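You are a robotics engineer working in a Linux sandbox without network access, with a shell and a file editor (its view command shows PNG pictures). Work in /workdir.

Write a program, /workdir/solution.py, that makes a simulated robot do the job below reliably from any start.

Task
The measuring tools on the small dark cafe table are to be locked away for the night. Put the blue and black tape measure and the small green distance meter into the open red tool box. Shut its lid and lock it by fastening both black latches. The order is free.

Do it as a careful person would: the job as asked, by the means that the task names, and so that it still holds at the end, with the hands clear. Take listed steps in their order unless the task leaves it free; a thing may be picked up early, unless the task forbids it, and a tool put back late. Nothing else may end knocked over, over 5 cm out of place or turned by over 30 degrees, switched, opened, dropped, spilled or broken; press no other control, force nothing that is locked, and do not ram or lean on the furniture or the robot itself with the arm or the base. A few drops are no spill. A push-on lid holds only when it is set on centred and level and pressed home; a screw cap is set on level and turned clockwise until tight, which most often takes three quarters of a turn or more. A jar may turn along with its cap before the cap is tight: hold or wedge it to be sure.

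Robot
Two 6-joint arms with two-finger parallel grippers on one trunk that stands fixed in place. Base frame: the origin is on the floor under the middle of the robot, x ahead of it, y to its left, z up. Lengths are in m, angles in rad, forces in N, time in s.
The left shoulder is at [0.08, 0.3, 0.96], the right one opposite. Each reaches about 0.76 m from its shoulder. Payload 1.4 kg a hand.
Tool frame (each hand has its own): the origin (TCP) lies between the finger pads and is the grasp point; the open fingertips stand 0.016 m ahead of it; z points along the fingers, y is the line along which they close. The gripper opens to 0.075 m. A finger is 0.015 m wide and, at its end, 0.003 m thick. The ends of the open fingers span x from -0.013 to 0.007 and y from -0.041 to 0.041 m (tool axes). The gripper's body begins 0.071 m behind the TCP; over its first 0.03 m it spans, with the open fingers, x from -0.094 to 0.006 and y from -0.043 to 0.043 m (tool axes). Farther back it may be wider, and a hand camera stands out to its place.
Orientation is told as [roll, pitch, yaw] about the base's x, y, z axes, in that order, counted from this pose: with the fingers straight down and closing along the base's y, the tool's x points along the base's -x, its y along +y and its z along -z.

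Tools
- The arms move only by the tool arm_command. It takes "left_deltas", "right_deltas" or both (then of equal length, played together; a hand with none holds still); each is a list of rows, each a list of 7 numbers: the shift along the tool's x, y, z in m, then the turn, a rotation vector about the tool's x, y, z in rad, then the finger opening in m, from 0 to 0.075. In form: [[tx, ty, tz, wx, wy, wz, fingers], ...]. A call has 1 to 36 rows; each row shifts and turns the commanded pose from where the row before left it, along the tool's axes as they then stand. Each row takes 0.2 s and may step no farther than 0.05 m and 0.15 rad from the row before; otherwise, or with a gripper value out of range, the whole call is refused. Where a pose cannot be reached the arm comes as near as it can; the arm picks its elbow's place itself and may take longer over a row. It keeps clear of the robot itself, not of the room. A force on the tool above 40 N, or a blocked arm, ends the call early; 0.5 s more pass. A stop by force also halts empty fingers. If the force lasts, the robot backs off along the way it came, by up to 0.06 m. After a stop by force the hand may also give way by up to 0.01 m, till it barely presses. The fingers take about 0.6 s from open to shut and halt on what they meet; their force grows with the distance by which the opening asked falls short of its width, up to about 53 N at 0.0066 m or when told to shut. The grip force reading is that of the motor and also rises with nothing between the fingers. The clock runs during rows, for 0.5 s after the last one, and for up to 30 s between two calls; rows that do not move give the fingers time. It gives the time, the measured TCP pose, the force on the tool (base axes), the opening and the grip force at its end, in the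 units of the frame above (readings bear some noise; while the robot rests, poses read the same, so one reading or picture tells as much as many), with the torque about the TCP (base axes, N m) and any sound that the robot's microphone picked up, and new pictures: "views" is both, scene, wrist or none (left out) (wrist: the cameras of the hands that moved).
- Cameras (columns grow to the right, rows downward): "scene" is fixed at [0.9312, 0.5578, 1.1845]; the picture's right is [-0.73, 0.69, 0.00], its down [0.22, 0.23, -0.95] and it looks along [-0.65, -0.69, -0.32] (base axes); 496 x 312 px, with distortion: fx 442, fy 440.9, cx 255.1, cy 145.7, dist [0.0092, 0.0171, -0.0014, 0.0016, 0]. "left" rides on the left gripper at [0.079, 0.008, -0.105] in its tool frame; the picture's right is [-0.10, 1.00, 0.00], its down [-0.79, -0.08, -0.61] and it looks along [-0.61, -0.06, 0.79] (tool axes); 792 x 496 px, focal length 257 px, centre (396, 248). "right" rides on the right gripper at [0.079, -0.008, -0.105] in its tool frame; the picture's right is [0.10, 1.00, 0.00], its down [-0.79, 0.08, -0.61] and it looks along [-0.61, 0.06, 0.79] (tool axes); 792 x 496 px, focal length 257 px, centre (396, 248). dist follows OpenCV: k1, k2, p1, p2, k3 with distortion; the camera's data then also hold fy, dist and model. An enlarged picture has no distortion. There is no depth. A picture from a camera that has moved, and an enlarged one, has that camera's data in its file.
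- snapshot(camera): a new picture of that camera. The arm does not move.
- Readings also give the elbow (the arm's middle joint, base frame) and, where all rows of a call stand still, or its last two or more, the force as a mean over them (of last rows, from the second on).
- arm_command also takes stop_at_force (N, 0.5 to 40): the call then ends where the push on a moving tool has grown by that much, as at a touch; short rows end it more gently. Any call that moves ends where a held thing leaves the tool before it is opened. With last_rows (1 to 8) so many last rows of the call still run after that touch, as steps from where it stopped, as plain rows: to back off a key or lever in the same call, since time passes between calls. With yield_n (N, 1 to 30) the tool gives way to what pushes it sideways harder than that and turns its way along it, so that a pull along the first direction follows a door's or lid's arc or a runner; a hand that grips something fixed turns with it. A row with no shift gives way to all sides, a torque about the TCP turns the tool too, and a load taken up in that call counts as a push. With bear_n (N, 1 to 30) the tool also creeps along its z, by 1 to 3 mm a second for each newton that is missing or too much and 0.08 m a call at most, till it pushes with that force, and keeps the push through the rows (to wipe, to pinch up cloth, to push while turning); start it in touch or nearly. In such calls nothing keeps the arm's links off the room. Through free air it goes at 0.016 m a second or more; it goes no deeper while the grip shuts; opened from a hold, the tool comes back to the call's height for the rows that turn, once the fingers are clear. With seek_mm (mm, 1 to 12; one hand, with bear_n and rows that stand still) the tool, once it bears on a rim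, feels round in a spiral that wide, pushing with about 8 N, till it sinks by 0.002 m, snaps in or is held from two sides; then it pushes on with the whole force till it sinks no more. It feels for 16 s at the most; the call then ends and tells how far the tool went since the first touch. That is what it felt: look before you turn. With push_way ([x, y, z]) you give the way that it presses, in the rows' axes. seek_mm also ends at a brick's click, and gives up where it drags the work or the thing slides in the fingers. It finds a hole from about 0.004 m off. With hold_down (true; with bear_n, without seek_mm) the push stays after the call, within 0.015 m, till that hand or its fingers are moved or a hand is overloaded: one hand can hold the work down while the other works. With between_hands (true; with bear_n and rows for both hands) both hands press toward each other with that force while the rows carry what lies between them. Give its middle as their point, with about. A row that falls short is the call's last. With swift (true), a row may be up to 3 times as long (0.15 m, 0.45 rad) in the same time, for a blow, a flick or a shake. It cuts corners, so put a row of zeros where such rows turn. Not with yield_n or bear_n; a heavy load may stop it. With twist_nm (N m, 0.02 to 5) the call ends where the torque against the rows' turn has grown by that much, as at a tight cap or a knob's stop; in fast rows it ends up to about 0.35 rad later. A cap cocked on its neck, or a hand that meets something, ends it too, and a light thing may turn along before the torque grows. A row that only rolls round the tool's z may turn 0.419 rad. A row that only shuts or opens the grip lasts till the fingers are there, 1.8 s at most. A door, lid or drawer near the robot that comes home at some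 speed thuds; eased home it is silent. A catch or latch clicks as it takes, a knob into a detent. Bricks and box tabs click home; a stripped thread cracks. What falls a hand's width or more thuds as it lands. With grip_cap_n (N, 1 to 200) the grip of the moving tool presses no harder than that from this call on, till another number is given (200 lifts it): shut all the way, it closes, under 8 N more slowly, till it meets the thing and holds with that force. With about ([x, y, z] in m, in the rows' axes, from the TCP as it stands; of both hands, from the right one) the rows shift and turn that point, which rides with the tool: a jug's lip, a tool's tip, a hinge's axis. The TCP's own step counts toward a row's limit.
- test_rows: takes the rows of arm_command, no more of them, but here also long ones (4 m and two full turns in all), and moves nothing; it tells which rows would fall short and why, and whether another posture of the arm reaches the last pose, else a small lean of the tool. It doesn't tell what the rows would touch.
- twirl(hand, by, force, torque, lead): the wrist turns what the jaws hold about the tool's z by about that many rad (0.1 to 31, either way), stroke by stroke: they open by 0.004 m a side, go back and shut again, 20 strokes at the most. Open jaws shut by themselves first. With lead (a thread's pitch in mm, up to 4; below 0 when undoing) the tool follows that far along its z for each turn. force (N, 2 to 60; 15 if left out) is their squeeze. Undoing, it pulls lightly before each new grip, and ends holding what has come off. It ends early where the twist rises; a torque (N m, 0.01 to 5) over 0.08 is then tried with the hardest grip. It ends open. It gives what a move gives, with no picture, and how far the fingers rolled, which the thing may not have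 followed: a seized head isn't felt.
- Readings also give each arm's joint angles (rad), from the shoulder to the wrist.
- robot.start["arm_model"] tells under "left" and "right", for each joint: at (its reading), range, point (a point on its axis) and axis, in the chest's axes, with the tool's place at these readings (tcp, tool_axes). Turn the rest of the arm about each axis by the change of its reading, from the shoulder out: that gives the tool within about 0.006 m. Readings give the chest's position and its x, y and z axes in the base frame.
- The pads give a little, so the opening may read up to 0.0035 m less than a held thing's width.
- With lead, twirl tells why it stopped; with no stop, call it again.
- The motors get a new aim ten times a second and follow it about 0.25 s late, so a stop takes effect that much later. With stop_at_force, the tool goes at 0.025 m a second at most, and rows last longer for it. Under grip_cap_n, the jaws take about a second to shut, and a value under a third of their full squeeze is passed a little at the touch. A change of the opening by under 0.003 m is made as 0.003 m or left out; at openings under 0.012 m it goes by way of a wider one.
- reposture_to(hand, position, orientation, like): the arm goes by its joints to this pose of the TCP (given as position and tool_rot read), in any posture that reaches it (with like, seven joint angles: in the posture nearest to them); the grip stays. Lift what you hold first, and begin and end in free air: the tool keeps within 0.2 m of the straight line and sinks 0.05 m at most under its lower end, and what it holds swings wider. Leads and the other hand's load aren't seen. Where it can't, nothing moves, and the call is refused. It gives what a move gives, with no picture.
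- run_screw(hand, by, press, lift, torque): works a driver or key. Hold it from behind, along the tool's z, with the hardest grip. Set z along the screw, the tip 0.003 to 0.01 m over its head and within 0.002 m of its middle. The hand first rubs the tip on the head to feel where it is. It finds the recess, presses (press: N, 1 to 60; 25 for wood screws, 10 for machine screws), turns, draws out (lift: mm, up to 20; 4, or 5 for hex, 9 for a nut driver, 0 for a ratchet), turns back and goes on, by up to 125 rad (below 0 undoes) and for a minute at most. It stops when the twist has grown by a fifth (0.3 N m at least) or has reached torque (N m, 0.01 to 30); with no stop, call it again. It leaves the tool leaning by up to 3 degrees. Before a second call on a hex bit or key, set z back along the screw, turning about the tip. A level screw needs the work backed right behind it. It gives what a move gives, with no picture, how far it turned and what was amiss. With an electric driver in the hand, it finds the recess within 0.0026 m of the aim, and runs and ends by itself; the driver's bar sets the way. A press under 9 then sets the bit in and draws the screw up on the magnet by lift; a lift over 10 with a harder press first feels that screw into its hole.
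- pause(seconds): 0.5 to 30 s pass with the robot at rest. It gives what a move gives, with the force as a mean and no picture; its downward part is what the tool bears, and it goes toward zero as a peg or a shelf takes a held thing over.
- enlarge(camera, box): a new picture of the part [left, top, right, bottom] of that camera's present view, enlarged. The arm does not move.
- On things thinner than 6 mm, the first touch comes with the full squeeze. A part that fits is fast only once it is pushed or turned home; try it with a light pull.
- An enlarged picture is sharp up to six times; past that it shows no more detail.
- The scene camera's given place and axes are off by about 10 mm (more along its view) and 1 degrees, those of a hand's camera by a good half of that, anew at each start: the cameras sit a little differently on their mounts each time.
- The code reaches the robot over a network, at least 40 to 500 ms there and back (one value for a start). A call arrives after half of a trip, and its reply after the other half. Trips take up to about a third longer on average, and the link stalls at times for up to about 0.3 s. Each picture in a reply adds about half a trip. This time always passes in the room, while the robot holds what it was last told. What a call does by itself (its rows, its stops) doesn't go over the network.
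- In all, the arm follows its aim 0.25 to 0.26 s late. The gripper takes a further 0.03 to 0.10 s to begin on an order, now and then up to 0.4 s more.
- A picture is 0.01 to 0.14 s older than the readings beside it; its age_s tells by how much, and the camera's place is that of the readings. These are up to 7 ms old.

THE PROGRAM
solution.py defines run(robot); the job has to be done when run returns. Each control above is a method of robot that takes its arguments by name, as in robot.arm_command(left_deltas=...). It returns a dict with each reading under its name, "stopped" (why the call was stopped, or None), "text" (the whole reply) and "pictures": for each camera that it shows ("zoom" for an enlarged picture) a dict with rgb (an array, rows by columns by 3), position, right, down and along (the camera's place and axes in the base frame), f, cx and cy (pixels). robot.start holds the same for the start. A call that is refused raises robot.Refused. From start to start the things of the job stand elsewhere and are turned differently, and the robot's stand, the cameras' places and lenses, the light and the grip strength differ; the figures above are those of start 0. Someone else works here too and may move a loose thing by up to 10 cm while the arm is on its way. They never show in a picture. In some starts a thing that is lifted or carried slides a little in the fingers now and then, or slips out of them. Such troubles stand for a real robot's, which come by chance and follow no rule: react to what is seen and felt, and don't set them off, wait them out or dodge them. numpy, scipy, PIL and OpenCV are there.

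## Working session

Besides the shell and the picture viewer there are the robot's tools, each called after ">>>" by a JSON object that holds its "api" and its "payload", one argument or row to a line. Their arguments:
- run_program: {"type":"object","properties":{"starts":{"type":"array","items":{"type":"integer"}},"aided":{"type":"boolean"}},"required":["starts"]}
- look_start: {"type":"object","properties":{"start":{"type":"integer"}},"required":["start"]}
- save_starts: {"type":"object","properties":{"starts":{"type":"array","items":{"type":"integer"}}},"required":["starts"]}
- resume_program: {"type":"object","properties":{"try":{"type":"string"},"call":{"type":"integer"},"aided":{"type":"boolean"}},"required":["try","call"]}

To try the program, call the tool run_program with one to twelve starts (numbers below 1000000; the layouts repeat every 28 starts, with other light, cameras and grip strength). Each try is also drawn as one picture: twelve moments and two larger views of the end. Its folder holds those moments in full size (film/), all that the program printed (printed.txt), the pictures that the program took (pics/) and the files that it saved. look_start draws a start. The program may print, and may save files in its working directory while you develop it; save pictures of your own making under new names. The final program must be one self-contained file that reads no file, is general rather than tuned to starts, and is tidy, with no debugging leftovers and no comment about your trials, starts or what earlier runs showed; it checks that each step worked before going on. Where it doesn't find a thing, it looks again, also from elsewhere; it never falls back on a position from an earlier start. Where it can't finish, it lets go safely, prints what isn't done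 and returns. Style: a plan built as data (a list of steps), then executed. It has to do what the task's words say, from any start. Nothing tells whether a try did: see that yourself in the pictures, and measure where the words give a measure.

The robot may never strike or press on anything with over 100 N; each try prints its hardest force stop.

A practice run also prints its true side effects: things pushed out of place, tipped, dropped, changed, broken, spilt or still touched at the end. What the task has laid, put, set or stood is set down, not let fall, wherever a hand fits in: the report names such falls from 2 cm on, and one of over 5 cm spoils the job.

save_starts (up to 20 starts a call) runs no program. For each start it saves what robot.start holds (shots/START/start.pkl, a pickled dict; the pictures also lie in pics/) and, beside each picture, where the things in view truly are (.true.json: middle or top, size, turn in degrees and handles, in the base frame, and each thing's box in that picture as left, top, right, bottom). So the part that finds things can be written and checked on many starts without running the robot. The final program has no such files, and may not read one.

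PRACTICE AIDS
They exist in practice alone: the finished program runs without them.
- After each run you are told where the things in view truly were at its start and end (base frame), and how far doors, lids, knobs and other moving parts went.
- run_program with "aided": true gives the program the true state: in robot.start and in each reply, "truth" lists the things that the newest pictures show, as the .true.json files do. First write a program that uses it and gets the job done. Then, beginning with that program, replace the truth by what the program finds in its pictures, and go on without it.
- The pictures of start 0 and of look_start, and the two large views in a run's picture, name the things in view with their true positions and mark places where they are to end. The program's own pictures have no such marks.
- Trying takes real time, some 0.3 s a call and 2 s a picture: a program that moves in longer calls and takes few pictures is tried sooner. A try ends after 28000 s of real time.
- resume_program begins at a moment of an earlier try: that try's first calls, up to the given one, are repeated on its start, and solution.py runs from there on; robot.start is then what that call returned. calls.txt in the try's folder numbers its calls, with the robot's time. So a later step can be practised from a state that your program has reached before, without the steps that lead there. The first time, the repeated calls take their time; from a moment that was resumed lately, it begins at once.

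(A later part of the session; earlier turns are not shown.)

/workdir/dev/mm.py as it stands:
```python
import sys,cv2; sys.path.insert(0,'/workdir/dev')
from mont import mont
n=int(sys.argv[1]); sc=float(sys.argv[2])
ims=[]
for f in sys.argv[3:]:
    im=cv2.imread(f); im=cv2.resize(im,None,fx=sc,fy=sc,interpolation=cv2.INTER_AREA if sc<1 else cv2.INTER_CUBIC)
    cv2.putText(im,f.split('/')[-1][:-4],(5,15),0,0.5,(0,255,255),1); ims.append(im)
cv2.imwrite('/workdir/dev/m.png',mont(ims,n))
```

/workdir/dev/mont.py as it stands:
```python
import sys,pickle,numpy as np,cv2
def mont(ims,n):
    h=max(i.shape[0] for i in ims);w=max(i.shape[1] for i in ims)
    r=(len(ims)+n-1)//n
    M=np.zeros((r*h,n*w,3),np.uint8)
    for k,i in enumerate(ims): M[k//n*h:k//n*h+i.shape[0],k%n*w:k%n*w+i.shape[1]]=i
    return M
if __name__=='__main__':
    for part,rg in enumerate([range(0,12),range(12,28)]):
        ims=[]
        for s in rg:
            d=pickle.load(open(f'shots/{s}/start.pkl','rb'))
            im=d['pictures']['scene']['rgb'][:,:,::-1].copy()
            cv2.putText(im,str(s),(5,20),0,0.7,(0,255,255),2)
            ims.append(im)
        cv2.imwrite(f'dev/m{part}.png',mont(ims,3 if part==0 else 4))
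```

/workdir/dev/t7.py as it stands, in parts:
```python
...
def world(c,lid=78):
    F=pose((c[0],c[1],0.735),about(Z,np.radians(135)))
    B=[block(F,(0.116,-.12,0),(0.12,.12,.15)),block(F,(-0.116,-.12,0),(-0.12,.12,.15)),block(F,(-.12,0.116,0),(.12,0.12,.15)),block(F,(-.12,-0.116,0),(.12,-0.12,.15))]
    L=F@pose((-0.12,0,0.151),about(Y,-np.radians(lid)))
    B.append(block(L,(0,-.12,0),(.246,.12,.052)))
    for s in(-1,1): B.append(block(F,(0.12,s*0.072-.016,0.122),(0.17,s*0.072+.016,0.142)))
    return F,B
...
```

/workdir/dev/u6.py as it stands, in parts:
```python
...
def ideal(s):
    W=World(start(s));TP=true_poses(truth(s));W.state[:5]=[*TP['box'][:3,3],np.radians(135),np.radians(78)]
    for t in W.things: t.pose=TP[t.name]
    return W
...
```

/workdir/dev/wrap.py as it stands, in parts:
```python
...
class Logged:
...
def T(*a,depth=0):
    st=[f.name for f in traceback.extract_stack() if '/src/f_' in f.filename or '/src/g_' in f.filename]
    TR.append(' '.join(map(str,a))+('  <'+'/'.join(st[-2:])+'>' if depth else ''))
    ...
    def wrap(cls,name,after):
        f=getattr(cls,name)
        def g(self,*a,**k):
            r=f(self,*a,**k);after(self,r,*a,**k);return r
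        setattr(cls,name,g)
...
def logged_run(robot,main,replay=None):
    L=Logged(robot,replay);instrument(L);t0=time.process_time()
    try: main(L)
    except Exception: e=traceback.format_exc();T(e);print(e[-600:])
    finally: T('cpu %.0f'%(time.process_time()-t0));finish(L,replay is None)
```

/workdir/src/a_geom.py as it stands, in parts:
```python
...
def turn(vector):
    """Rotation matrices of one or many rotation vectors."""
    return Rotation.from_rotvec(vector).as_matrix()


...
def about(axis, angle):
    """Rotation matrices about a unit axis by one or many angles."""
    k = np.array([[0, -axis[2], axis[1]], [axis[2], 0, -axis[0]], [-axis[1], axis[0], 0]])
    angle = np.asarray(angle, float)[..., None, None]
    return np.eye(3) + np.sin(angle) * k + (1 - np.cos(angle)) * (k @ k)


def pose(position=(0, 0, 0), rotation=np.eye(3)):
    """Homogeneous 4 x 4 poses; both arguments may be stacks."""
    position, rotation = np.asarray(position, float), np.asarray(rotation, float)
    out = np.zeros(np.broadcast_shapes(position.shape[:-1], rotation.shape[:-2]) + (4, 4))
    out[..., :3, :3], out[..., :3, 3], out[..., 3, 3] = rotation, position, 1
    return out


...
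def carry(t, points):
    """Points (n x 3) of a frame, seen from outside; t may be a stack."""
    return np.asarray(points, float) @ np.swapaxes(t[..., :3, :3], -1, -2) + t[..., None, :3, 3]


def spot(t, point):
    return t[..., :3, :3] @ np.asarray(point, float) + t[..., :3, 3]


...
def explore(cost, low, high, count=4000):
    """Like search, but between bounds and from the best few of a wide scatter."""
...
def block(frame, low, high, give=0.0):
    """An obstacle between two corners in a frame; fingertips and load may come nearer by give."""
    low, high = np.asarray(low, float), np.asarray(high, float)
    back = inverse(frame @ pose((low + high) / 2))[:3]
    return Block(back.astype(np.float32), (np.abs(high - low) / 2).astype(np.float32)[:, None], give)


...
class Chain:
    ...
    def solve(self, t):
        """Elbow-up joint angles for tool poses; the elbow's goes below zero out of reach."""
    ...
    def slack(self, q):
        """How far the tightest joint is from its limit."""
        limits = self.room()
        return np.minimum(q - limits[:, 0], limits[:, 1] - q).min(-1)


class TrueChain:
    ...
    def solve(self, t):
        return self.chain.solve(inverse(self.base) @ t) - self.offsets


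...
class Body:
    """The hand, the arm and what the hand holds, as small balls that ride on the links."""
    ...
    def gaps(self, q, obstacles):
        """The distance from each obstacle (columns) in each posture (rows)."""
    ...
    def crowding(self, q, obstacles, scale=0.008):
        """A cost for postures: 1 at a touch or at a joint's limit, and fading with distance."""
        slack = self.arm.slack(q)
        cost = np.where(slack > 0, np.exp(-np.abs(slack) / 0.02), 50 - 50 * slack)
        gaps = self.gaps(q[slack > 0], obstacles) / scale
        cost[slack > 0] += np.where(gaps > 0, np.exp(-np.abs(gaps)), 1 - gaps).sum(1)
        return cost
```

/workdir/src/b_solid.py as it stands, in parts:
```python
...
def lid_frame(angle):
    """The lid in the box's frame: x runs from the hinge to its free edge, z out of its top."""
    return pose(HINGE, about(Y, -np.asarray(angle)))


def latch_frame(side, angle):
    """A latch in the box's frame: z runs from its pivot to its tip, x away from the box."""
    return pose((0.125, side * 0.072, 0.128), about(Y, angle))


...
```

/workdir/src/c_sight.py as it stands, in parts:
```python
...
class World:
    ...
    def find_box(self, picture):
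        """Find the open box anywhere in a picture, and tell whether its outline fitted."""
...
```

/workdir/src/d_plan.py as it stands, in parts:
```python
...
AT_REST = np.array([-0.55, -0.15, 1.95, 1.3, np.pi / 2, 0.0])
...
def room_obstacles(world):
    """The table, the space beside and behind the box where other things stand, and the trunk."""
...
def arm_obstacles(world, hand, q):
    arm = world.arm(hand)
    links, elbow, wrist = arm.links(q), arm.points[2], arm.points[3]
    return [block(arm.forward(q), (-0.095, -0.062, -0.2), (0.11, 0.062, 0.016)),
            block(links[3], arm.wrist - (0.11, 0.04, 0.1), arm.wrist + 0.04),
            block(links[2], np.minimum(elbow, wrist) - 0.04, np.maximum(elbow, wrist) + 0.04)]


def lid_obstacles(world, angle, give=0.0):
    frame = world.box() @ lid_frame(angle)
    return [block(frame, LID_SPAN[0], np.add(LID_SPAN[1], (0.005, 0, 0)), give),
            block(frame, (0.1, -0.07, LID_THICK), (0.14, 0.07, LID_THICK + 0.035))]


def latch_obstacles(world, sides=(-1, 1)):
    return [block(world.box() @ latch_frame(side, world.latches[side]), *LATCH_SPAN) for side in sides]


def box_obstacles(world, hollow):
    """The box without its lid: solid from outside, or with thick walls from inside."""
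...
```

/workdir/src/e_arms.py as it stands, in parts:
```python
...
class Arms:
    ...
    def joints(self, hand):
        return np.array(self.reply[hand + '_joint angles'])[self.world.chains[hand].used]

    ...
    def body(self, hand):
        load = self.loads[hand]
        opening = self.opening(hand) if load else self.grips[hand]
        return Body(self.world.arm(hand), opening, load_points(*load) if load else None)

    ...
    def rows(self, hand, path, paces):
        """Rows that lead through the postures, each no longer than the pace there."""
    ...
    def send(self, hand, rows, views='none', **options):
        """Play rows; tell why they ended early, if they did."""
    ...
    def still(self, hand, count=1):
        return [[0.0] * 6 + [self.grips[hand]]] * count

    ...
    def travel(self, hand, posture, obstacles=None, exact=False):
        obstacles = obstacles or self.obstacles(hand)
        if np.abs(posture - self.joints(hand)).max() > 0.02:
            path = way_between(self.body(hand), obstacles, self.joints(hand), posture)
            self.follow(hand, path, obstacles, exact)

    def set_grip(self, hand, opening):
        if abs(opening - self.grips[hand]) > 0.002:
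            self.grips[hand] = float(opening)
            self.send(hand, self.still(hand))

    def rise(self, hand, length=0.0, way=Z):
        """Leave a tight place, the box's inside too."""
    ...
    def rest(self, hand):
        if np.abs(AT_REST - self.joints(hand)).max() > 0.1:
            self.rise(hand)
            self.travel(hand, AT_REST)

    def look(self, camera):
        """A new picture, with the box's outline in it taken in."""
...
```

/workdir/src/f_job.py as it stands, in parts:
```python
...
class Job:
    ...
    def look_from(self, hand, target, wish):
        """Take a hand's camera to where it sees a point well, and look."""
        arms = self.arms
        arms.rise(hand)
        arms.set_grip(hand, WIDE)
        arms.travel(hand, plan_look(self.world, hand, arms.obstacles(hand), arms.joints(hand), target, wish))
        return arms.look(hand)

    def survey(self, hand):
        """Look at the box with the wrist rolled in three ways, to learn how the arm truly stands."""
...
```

```bash
cd /workdir/runs/006_start4; cut -c1-170 trace.txt; python3 /workdir/dev/mm.py 4 0.6 $(ls ov/*.jpg | tail -12)
```

```text
   discover d scene True [   0.86 3661.  ] at [ 304. -113.   14.] up2 err [5. 3. 0.] 1
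   discover t scene False [0. 0.] None
   confirm d left True [   0.91 4055.11] at [ 309. -107.   16.] up2 err [-2.  2.  2.] 0
   discover t left True [   0.93 1291.81] at [225.  83.  33.] up2 err [-0. -1.  0.] -1
   confirm d right None [63.    1.    1.22] at [ 308. -111.   18.] up2 err [1. 4. 4.] 0
   confirm t right False [0. 0.] at [225.  79.  35.] up2 err [3. 1. 2.] -1
   discover t right False [0. 0.] at [225.  79.  35.] up2 err [3. 1. 2.] -1
#1 t4 l n5 p[42.47 23.27 92.16] F[7.5 0.1 0.5] o0.075   <survey/look_from>
#2 look left True [125.     0.96   2.35] box [529.1  -74.16 738.66] [135.69  77.43]  <survey/look_from>
   confirm d left True [   0.9  3101.04] at [ 309. -107.   17.] up2 err [-3.  2.  3.] 0
   confirm t left True [  0.94 603.12] at [226.  80.  34.] up2 err [2. 1. 1.] 1
#3 t8 l n8 p[ 32.18  10.59 100.71] F[ 2.6 -1.5  1.1] o0.075   <survey/look_from>
#4 look left True [147.     0.96   2.32] box [528.85 -73.83 738.5 ] [135.71  77.56]  <survey/look_from>
   confirm d left True [   0.87 3794.68] at [ 307. -105.   17.] up2 err [-3. -0.  3.] 2
   confirm t left True [  0.85 747.25] at [227.  82.  34.] up2 err [-1.  1.  1.] -1
#5 t14 l n21 p[36.8  16.09 96.4 ] F[ 1.2 -1.1  1.9] o0.075   <survey/look_from>
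#6 look left True [165.     1.     1.07] box [528.51 -74.81 739.11] [135.78  77.56]  <survey/look_from>
   confirm d left None [165.     1.     1.07] at [ 308. -107.   16.] up2 err [-2.  1.  2.] 2
   confirm t left True [   0.94 1603.17] at [227.  81.  33.] up2 err [0. 1. 0.] -3
   plan_transfer 0.23 tape measure left 0.07 pitch 0.30 None
#7 t23 r n8 p[ 38.35 -30.22  91.33] F[3.  0.2 0.1] o0.075   <pack/take>
#8 t26 r n9 p[ 23.03 -40.7   98.16] F[ 2.4 -0.7  1.3] o0.075   <pack/take>
#9 t32 l n21 p[29.91 14.37 89.24] F[ 1.1 -1.5  0.7] o0.075   <inspect/look_from>
#10 look left True [116.     0.9    2.37] box [528.32 -74.73 738.53] [135.78  77.59]  <inspect/look_from>
   confirm t left True [   0.91 1312.93] at [227.  82.  34.] up2 err [-0.  0.  1.] 1
#11 t34 l n1 p[29.93 14.37 89.24] F[ 0.1 -0.6  1.1] o0.061   <pack/take>
#12 t42 l n36 p[31.03  6.91 85.36] F[-2.4  6.4 -0.5] o0.061   <pack/take>
#13 t45 l n10 p[29.64  1.86 84.35] F[-1.5  4.2  0.6] o0.061   <pack/take>
#14 look left False 0 box [528.32 -74.73 738.53] [135.78  77.59]  <pack/take>
   confirm t left True [  0.74 393.19] at [225.  84.  34.] up2 err [-1. -2.  1.] -1
#15 t48 l n8 p[31.69  1.55 77.35] F[-1.   1.3  1.9] o0.061   <pack/take>
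#16 t50 l n2 p[31.92  1.85 77.33] F[ 0.9 -1.   0.6] o0.061   <pack/take>
#17 look left True [25.    1.    0.57] box [528.48 -74.91 738.24] [135.8  77.6]  <pack/take>
#18 t52 l n1 p[31.88  1.92 77.28] F[-0.9 -0.6  1.3] o0.0318   <pack/take>
   plan_sharing 0.89 [ 0.74  1.33  0.61  1.    1.97 -1.73]
#19 t56 l n7 p[30.14  3.75 84.1 ] F[-0.2  1.2 -5.3] o0.0318   <pack/put>
#20 t60 l n14 p[54.11 -4.44 96.46] F[-8.8  9.  -6.3] o0.0317   <pack/put>
#21 look left True [61.    1.    4.86] box [529.09 -74.81 738.43] [135.81  77.67]  <pack/put>
#22 t64 l n10 p[56.23 -1.95 80.23] F[-6.4  4.8 -1.6] o0.0317   <pack/put>
#23 t65 l n2 p[55.91 -1.48 79.23] F[ 3.4 -3.  -1.9] o0.0317   <pack/put>
#24 t67 l n4 p[55.51 -1.3  79.09] F[0.1 0.7 1.3] o0.0317 stopped in row 3 (left hand): the force on the tool changed by as much as was asked; the commanded pose now lies 
#25 t68 l n1 p[55.47 -1.35 78.9 ] F[-8.6  8.   0.5] o0.0486   <pack/put>
#26 t72 l n14 p[56.67 -3.11 92.48] F[ 5.8 -5.5  0.6] o0.0486   <pack/put>
#27 look left True [56.    1.    1.89] box [529.12 -74.59 738.37] [135.78  77.69]  <pack/put>
   confirm t left None [56.    1.    1.89] at [ 32. -55.  40.] up2 err [-5. -1.  1.] 1
   discover t left False [56.    1.    1.89] at [ 32. -55.  40.] up2 err [-5. -1.  1.] 1
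   plan_transfer 0.63 distance meter left 0.04 pitch 0.15 None
#28 t78 l n1 p[56.72 -3.05 92.43] F[ 0.1 -0.5  0.4] o0.0747   <pack/take>
#29 t86 l n34 p[39.58 21.11 82.75] F[ 3.5 -1.6  1.2] o0.0747   <pack/take>
#30 look left True [30.    1.    1.77] box [528.99 -74.5  738.44] [135.78  77.7 ]  <pack/take>
   confirm d left True [   0.9  3985.97] at [ 309. -106.   17.] up2 err [-3.  2.  3.] 1
#31 t89 l n7 p[38.82 21.44 76.15] F[-1.1  1.5  1.5] o0.0747   <pack/take>
#32 t90 l n2 p[38.75 21.45 76.02] F[0.4 0.5 1.7] o0.0747   <pack/take>
#33 look left False 0 box [528.99 -74.5  738.44] [135.78  77.7 ]  <pack/take>
#34 t92 l n1 p[38.66 21.37 75.96] F[ 1.  -0.2  2.2] o0.0494   <pack/take>
   plan_packing 0.60 [ 0.78  1.3   0.66  0.74  1.65 -1.6 ]
#35 t94 l n4 p[38.01 21.5  78.79] F[ 1.2 -0.3 -3.4] o0.0494   <pack/put>
#36 t101 l n29 p[55.79 -8.4  95.48] F[-4.7  5.1 -3.4] o0.0494   <pack/put>
#37 look left True [45.    0.76  0.47] box [529.01 -74.19 738.49] [135.76  77.72]  <pack/put>
#38 t106 l n15 p[ 54.35 -10.16  78.75] F[-4.9  6.3 -0.6] o0.0494   <pack/put>
#39 t107 l n2 p[ 54.57 -10.24  79.11] F[-11.2  11.8  -0.5] o0.0494   <pack/put>
#40 t109 l n4 p[ 54.78 -10.19  78.37] F[-2.   1.3 -0.2] o0.0494 stopped in row 4 (left hand): the force on the tool changed by as much as was asked; the commanded pose no
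#41 t110 l n1 p[ 54.7  -10.13  78.33] F[-3.9  5.2 -0.5] o0.0635   <pack/put>
#42 t115 l n18 p[52.5  -7.62 92.59] F[-1.7  0.7 -2.7] o0.0635   <pack/put>
#43 look left True [31.    0.9   0.64] box [529.09 -74.18 738.52] [135.76  77.73]  <pack/put>
   confirm d left False [   0.   1394.95] at [-28.   0.  20.] up2 err [-3.  4. -0.] -1
   discover d left False [   0.   1394.95] at [-28.   0.  20.] up2 err [-3.  4. -0.] -1
cpu 19
```

View /workdir/dev/m.png

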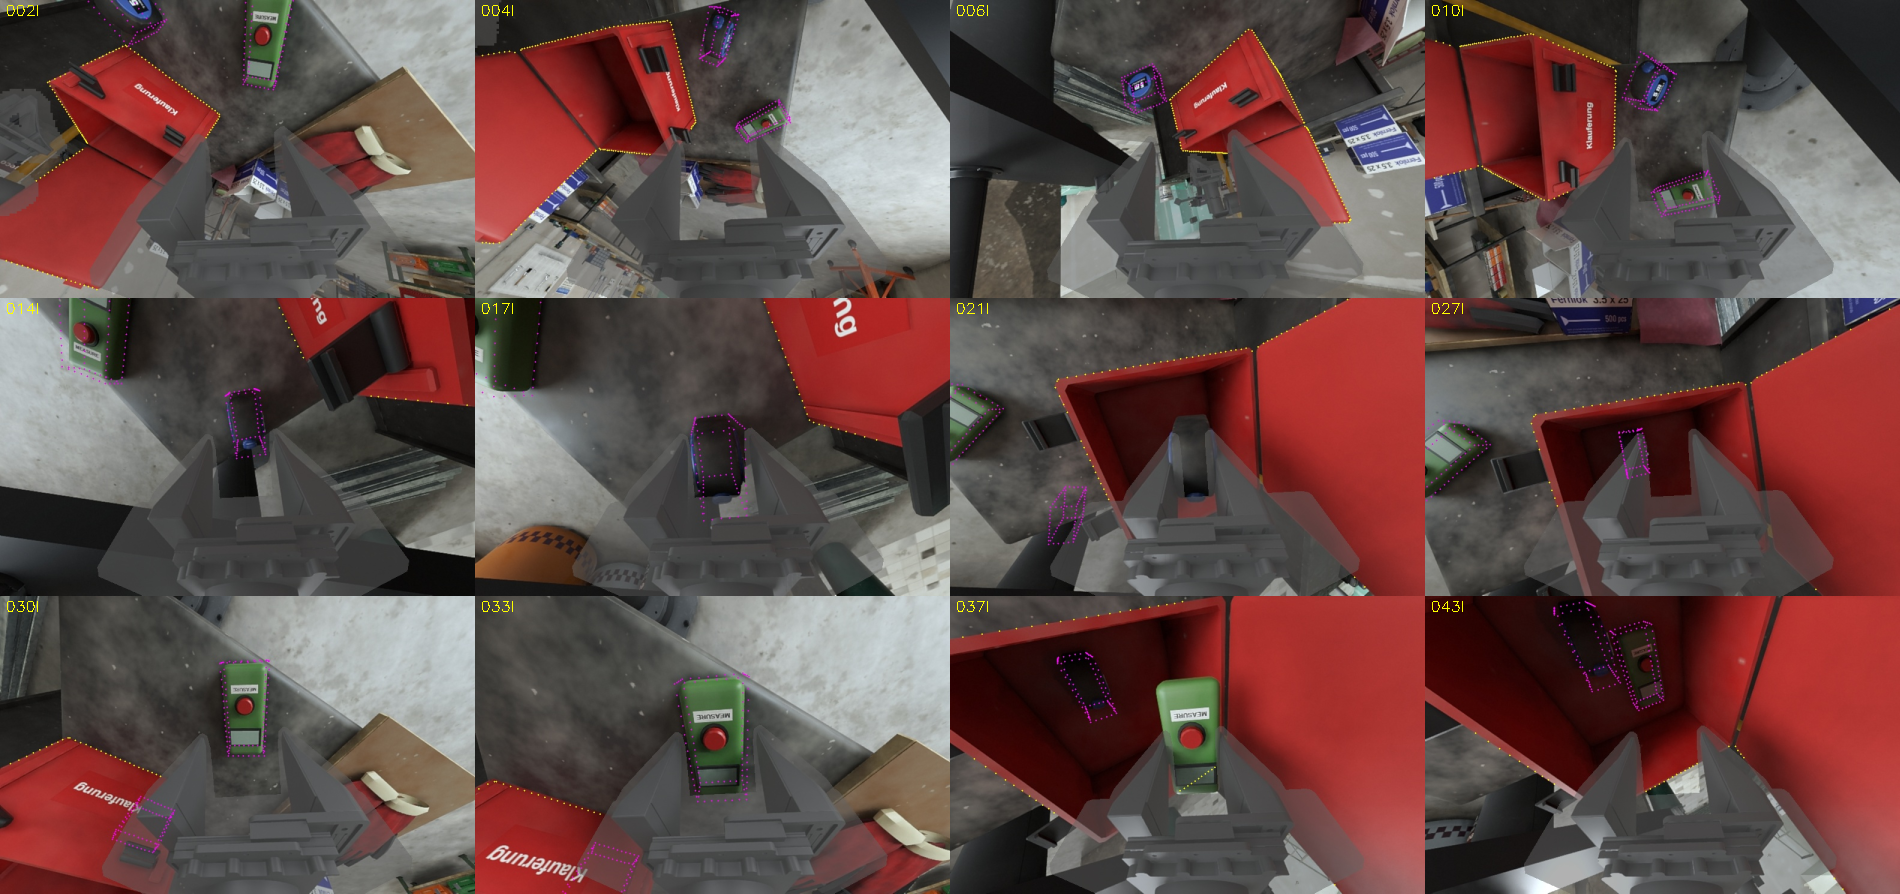

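```bash
cd /workdir; cat > dev/e1.py <<'E'
def plan_stroke(body, stations, tool_of, low, high):
    def postures(x, k): return body.arm.solve(tool_of(x, k))
    def cost(x):
        total, before = np.zeros(len(x)), None
        for k, obstacles in enumerate(stations):
            q = postures(x, k); alive = total < 40
            total[alive] += body.crowding(q[alive], obstacles, 0.012); total[~alive] += 50
            if before is not None: total += 0.1*((q-before)**2).sum(1)
            before = q
        return total
    return explore(cost, low, high)
def main(robot):
    job=Job(robot);job.find_box();W,A=job.world,job.arms
    job.survey('left');job.survey('right');h='right';A.set_grip(h,0.0)
    base=room_obstacles(W)+arm_obstacles(W,'left',A.joints('left'))+box_obstacles(W,False)+latch_obstacles(W)
    angs=np.linspace(W.lid+.12,0,6);body=A.body(h)
    def tool(x,a):
        R=turn((1-a/angs[0])*x[:,3:6])@turn(x[:,:3])@FINGERS_DOWN
        P=carry(W.box()@lid_frame(a),np.c_[x[:,6:8],np.full(len(x),LID_THICK)])
        return pose(P-R[:,:,2]*FINGERTIP,R)
    c,x=plan_stroke(body,[base+lid_obstacles(W,a,0.04) for a in angs],lambda x,k:tool(x,angs[k]),[-2]*3+[-.8]*3+[.19,-.09],[2]*3+[.8]*3+[.225,.09])
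    Q=lambda a:W.arm(h).solve(tool(x[None],a))[0]
    T('stroke',c,x,[Q(a) for a in angs],[body.gaps(Q(a),base+lid_obstacles(W,a,0.04)).min() for a in angs])
    A.travel(h,Q(W.lid+.2))
    def lid():
        p=A.look('scene');T('   LID',robot._truth['red tool box lid']['now'],robot._truth['red tool box']['centre'])
    prev=W.lid+.2
    for a in np.radians([74,68,60,50,35,20,8,0,-2]):
        stop=A.send(h,A.rows(h,np.array([Q(b) for b in np.linspace(prev,a,8)]),0.01)+A.still(h,3));prev=a;T(np.degrees(a),A.reply['right_mean force']);lid()
        if robot._truth['red tool box lid']['now']<np.degrees(a)-15: break
    A.rise(h,0.05);lid();A.rest(h)
    for s in(-1,1):
        tg=spot(W.box()@latch_frame(s,1.),(0,0,.02));eye=tg+W.box()[:3,:3]@np.array([.1,-s*.12,.06]);hh='left'
        p=job.look_from(hh,tg,lambda q,e:100*((e-eye)**2).sum(1))
    tg=spot(W.box(),(0,0,.2));eye=tg+W.box()[:3,:3]@np.array([.15,.15,.15]);job.look_from('left',tg,lambda q,e:100*((e-eye)**2).sum(1))
E
cat > solution.py <<'E'
exec(open('/workdir/dev/lib.py').read());exec(open('/workdir/dev/wrap.py').read())
exec(compile(open('/workdir/dev/e1.py').read(),'/workdir/src/g_e1.py','exec'))
def run(robot): logged_run(robot,main)
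E
```

```text
(no output)
```

>>> {"api": "run_program", "payload": {
  "starts": [4],
  "aided": true
}}

```text
start 4: the program ran to its end; ended at 90 s after 35 calls; force stops 0; side effects: none; picture: runs/007_start4/film.png
truly, at the start (base frame, m): tape measure middle [0.312, 0.024, 0.768], turned -160.0 degrees; laser distance meter middle [0.39, 0.214, 0.749], turned -103.0 degrees; red tool box lid middle [0.615, -0.162, 1.009], turned to 78.0 degrees (shut 0.0, open 100.0); red tool box first latch middle [0.477, 0.077, 0.863], turned to 80.0 degrees (shut 0.0, open 80.0); red tool box second latch middle [0.375, -0.024, 0.863], turned to 80.0 degrees (shut 0.0, open 80.0); measure key middle [0.375, 0.218, 0.768], slid to -0.0 (shut 0.0, open 0.004); work glove middle [0.614, 0.3, 0.764]; red tool box middle [0.53, -0.078, 0.81], turned -135.0 degrees; work glove middle [0.692, 0.379, 0.764]; open screw box middle [0.715, 0.164, 0.809], turned 135.0 degrees; chipboard offcut middle [0.732, 0.279, 0.743], turned 137.0 degrees; open screw box middle [0.82, 0.242, 0.804], turned -130.0 degrees; black flask middle [0.507, -0.709, 1.015], turned 135.0 degrees; crumpled cloth middle [0.723, -0.595, 0.902], turned 165.0 degrees
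truly, at the end (base frame, m): tape measure middle [0.312, 0.024, 0.768], turned -160.0 degrees; laser distance meter middle [0.39, 0.214, 0.749], turned -103.0 degrees; red tool box lid middle [0.53, -0.078, 0.911], turned to -0.0 degrees (shut 0.0, open 100.0); red tool box first latch middle [0.477, 0.077, 0.863], turned to 80.0 degrees (shut 0.0, open 80.0); red tool box second latch middle [0.375, -0.024, 0.863], turned to 80.0 degrees (shut 0.0, open 80.0); red tool box middle [0.53, -0.078, 0.81], turned -135.0 degrees; black flask middle [0.507, -0.709, 1.015], turned 135.0 degrees; measure key middle [0.375, 0.218, 0.768], slid to -0.0 (shut 0.0, open 0.004)
truly, parts that move: red tool box lid turns from 0 (shut) to 100 (open) degrees: 78 at the start, -0 to 79 on the way, -0 at the end; red tool box first latch turns from 0 (shut) to 80 (open) degrees: 80 at the start, 80 to 80 on the way, 80 at the end; red tool box second latch turns from 0 (shut) to 80 (open) degrees: 80 at the start, 80 to 80 on the way, 80 at the end; measure key slides from 0 (shut) to 4 (open) mm: -0 at the start, -0 to -0 on the way, -0 at the end
```

```bash
cd /workdir/runs/007_start4; grep -v -e confirm -e discover trace.txt | cut -c1-200 | tail -n +8; python3 /workdir/dev/mm.py 3 0.8 $(ls ov/*.jpg | tail -6)
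```

```text
#8 t22 r n8 p[ 39.15 -30.46  91.43] F[2.9 0.7 0.6] o0.075   <survey/look_from>
#9 t26 r n9 p[ 32.01 -11.48  96.89] F[4.7 1.1 2.5] o0.075   <survey/look_from>
#10 look right True [124.     0.85   6.59] box [525.35 -72.64 739.85] [135.53  77.66]  <survey/look_from>
#11 t31 r n8 p[ 33.56  11.72 102.01] F[-1.4 -4.9 -2.1] o0.075   <survey/look_from>
#12 look right True [108.     0.98   1.  ] box [525.4  -72.75 739.85] [135.53  77.65]  <survey/look_from>
#13 t37 r n21 p[32.97  3.3  98.93] F[0.8 0.2 1.3] o0.075   <survey/look_from>
#14 look right True [55.    0.75  0.96] box [525.58 -72.1  740.03] [135.49  77.62]  <survey/look_from>
#15 t42 r n1 p[32.95  3.31 98.91] F[ 0.2  0.2 -0.4] o0.0   <main>
stroke 0.689647939680789 [-0.77 -0.08  2.   -0.09  0.42  0.51  0.23  0.09] [array([ 0.34,  0.56,  0.75,  1.32,  2.  , -1.87]), array([ 0.47,  0.47,  0.84,  1.41,  1.99, -1.84]), array([ 0.61,  0.39,  
#16 t50 r n26 p[ 57.65 -23.79 114.5 ] F[-2.3  0.3  1. ] o0.0   <main>
#17 t53 r n12 p[ 54.74 -20.53 113.95] F[4.6 3.1 6.5] o0.0   <main>
74.0 [6.28, 3.48, 7.03]
#18 look scene True [207.     0.84   0.53] box [525.32 -72.05 740.25] [135.34  68.61]  <main/lid>
   LID 68.8 [0.53, -0.078, 0.81]
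#19 t56 r n9 p[ 51.23 -18.26 112.59] F[4.7 4.  5.1] o0.0   <main>
68.0 [5.8, 4.18, 6.04]
#20 look scene True [210.     0.78   0.38] box [525.45 -72.26 740.29] [135.44  58.14]  <main/lid>
   LID 58.5 [0.53, -0.078, 0.81]
#21 t59 r n6 p[ 48.64 -16.98 111.26] F[4.8 3.1 4.6] o0.0   <main>
59.99999999999999 [6.08, 3.87, 5.16]
#22 look scene True [201.     0.77   0.19] box [525.53 -72.31 740.33] [135.46  51.  ]  <main/lid>
   LID 51.4 [0.53, -0.078, 0.81]
#23 t63 r n12 p[ 46.64 -14.45 110.16] F[4.3 3.3 3.2] o0.0   <main>
50.0 [5.12, 3.75, 4.25]
#24 look scene True [193.     0.8    0.16] box [525.51 -72.26 740.23] [135.48  44.78]  <main/lid>
   LID 45.1 [0.53, -0.078, 0.81]
#25 t67 r n11 p[ 43.08 -10.38 107.39] F[3.6 3.  2.5] o0.0  heard: thud  <main>
35.0 [4.26, 3.84, 2.76]
#26 look scene True [152.     0.86   6.9 ] box [524.88 -72.1  740.15] [135.31  -0.3 ]  <main/lid>
   LID -0.0 [0.53, -0.078, 0.81]
#27 t69 r n3 p[ 43.01 -10.62 111.97] F[ 1.4 -1.1 -0.3] o0.0   <main>
#28 look scene True [152.     0.86   0.08] box [524.86 -72.02 740.08] [135.26  -0.28]  <main/lid>
   LID -0.0 [0.53, -0.078, 0.81]
#29 t77 r n31 p[ 23.44 -40.55  98.62] F[ 2.3 -0.6  0.8] o0.0   <main>
#30 t80 l n11 p[41.34 15.43 94.63] F[-1.   1.9  0.7] o0.075   <main/look_from>
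#31 look left True [56.    0.95  0.27] box [524.89 -71.98 740.11] [135.25  -0.29]  <main/look_from>
#32 t85 l n17 p[43.39  4.94 99.68] F[ 2.6 -1.2  1.5] o0.075   <main/look_from>
#33 look left True [115.     0.95   3.22] box [524.56 -72.12 740.13] [135.24  -0.25]  <main/look_from>
#34 t89 l n11 p[ 39.37  -4.86 109.53] F[-1.8  3.  -3.9] o0.075   <main/look_from>
#35 look left True [95.    0.95  1.98] box [524.7  -72.35 740.26] [135.27  -0.24]  <main/look_from>
cpu 13
```

View /workdir/dev/m.png

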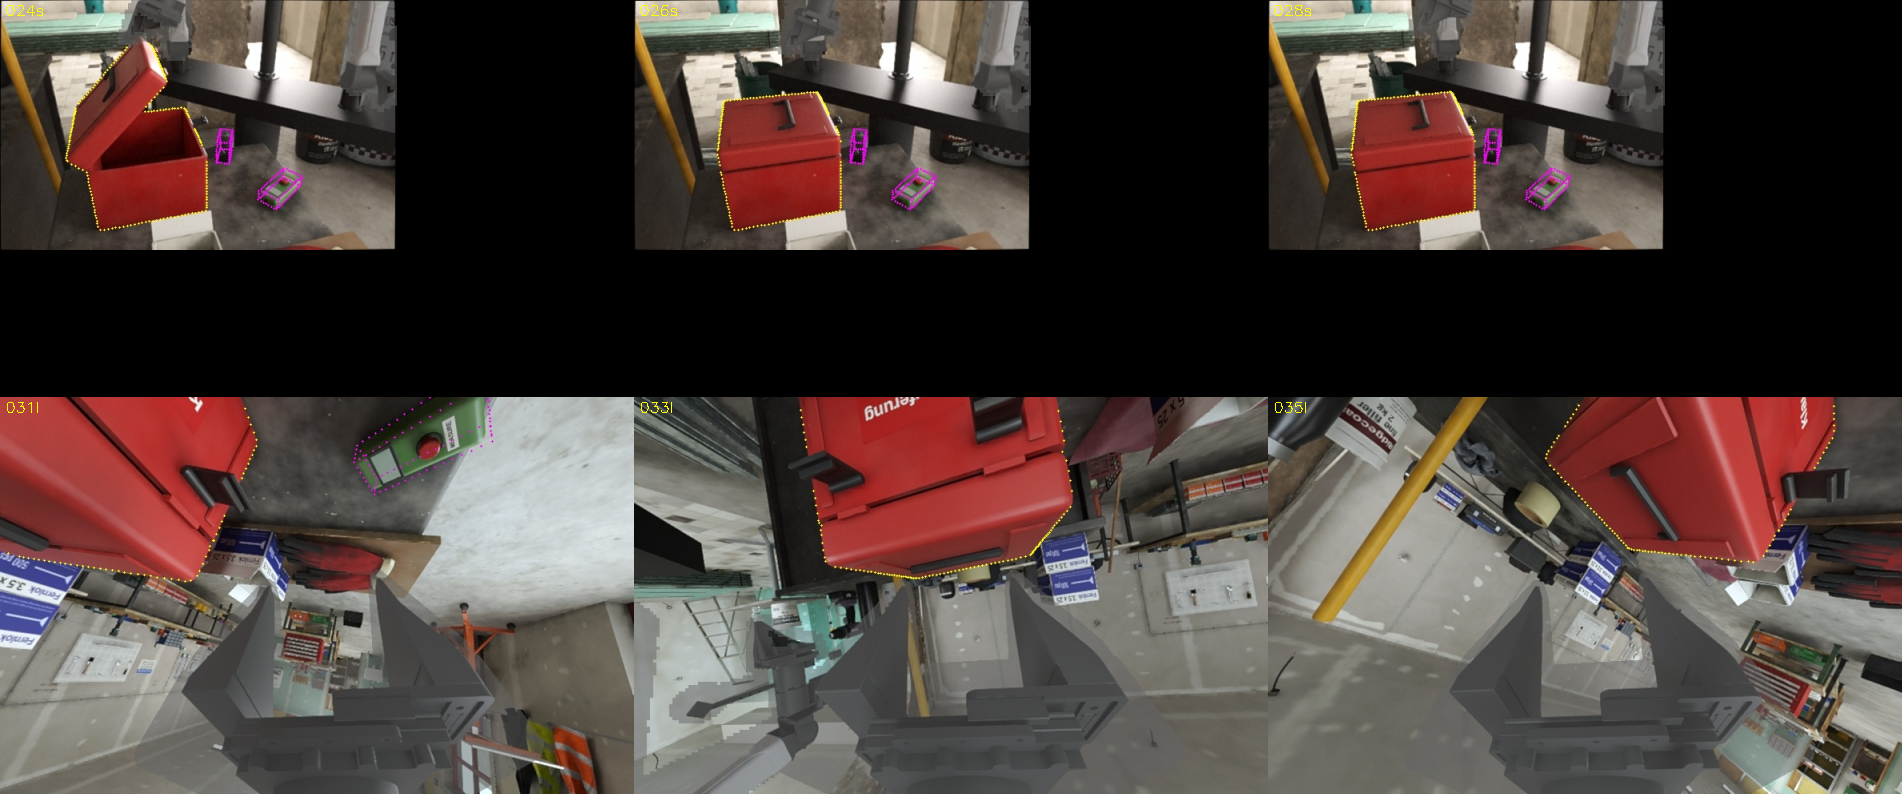

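```bash
cd /workdir; cat >> src/d_plan.py <<'E'


def plan_stroke(body, stations, tools_at, low, high):
    """The best of a family of strokes; tools_at(x, station) gives the tool's poses at a station."""
    def cost(x):
        total, before = np.zeros(len(x)), None
        for station, obstacles in stations:
            q, hopeful = body.arm.solve(tools_at(x, station)), total < 40
            total[hopeful] += body.crowding(q[hopeful], obstacles)
            total[~hopeful] += 50 + 50 * np.maximum(-body.arm.slack(q[~hopeful]), 0)
            if before is not None:
                total += 0.05 * ((q - before) ** 2).sum(1)
            before = q
        return total
    return explore(cost, low, high)


def straddling(world, x, angle, first_angle):
    """Tool poses with the open fingers astride the lid's side edge, the lower tip on its underside.

    x: the hand's way round, the distance from the hinge, and three turns at the first and last angle.
    """
    share = min(max(angle / first_angle, 0), 1)
    yaw, tilt, twist = (share * x[:, 2:5] + (1 - share) * x[:, 5:8]).T
    flip = x[:, 0] > 0
    axes = about(Z, yaw) @ about(X, tilt) @ about(Y, twist) @ about(X, np.pi / 2) @ about(Z, np.pi * flip)
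    tip = np.c_[x[:, 1], np.full(len(x), BOX_HALF - 0.022), np.zeros(len(x))]
    centre = tip + axes[:, :, 1] * (WIDE * (0.5 - flip))[:, None] - axes[:, :, 2] * FINGERTIP
    return world.box() @ lid_frame(angle) @ pose(centre, axes)
E
cd dev; cat > u7.py <<'E'
from u6 import *
seen=set()
for s in range(28):
    W=ideal(s);c=tuple(W.state[:2])
    if c in seen: continue
    seen.add(c);h='right';body=Body(W.arm(h),WIDE)
    base=room_obstacles(W)+arm_obstacles(W,'left',AT_REST)+latch_obstacles(W)+[block(W.box(),(-.12,-.12,0),(.12,.12,.15),.03)]
    st=[(a,base+lid_obstacles(W,a+.05,0.02)) for a in np.linspace(W.lid-.05,0.02,5)]
    t0=time.time();cost,x=plan_stroke(body,st,lambda x,a:straddling(W,x,a,W.lid),[-1,.15,-.9,-.2,-.25,-.9,0,-.1],[1,.22,.9,.35,.25,.9,.35,.1])
    Q=[W.arm(h).solve(straddling(W,x[None],a,W.lid))[0] for a,_ in st]
    print(s,np.array(c),'%.2f'%cost,x,Q[0],Q[-1],np.array([body.gaps(q,o).min() for q,(a,o) in zip(Q,st)])*1000,'%.2f'%W.arm(h).slack(np.array(Q)).min())
E
python3 u7.py; cd ../runs/007_start4; python3 - <<'E'
import cv2,glob,numpy as np
f=sorted(glob.glob('pics/*left.png'))[-3:];print(f)
a=[cv2.imread(x) for x in f]
c=[a[0][40:190,200:350],a[1][0:150,380:530],a[1][30:180,170:320],a[2][40:190,610:760]]
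cv2.imwrite('/workdir/dev/m.png',np.hstack([cv2.resize((255*(i/255.)**.7).astype(np.uint8),None,fx=3,fy=3,interpolation=cv2.INTER_CUBIC) for i in c]))
E
```

```text
0 [ 0.53 -0.08] 0.23 [ 0.88  0.2  -0.09 -0.2   0.04  0.19  0.32 -0.09] [-0.05 -0.07  2.23 -0.54  0.93 -0.33] [ 0.4   0.07  2.74 -0.87  1.03 -1.66] [30.21 30.41 29.2  26.84 24.39] 0.31
2 [ 0.6  -0.08] 0.20 [ 0.22  0.2   0.03 -0.2   0.02  0.05  0.12 -0.05] [-0.06  0.24  2.02 -0.78  0.9  -0.21] [ 0.37  0.45  2.61 -1.36  1.1  -1.56] [30.38 30.51 30.63 29.76 28.55] 0.17
3 [ 0.49 -0.11] 0.32 [ 0.84  0.19 -0.12 -0.09  0.01  0.35  0.35 -0.1 ] [-0.21 -0.13  2.24 -0.41  0.67 -0.37] [ 0.2  -0.11  2.8  -0.59  0.71 -1.87] [30.35 29.93 27.51 24.67 21.09] 0.19
5 [ 0.57 -0.11] 0.21 [ 0.85  0.2   0.01 -0.2   0.07  0.12  0.14 -0.08] [-0.16  0.12  2.15 -0.79  0.81 -0.25] [ 0.24  0.34  2.77 -1.37  0.91 -1.58] [30.05 30.3  30.55 29.05 27.65] 0.17
7 [ 0.53 -0.01] 0.22 [ 0.56  0.2  -0.1  -0.2   0.01  0.17  0.31 -0.07] [ 0.18 -0.06  2.2  -0.52  1.16 -0.3 ] [ 0.66  0.2   2.62 -0.93  1.29 -1.57] [30.45 30.6  29.47 27.16 24.88] 0.43
8 [ 0.49 -0.04] 0.29 [ 0.23  0.19 -0.1  -0.13  0.07  0.29  0.35 -0.1 ] [ 0.04 -0.17  2.33 -0.53  0.96 -0.37] [ 0.51  0.01  2.75 -0.8   1.04 -1.66] [29.61 29.91 27.81 25.46 22.37] 0.30
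9 [ 0.57 -0.04] 0.20 [ 0.13  0.2   0.02 -0.2   0.    0.09  0.14 -0.06] [ 0.04  0.11  2.16 -0.79  1.   -0.21] [ 0.51  0.4   2.67 -1.36  1.21 -1.54] [30.52 30.63 30.72 29.3  27.97] 0.18
['pics/039_left.png', 'pics/042_left.png', 'pics/044_left.png']
```

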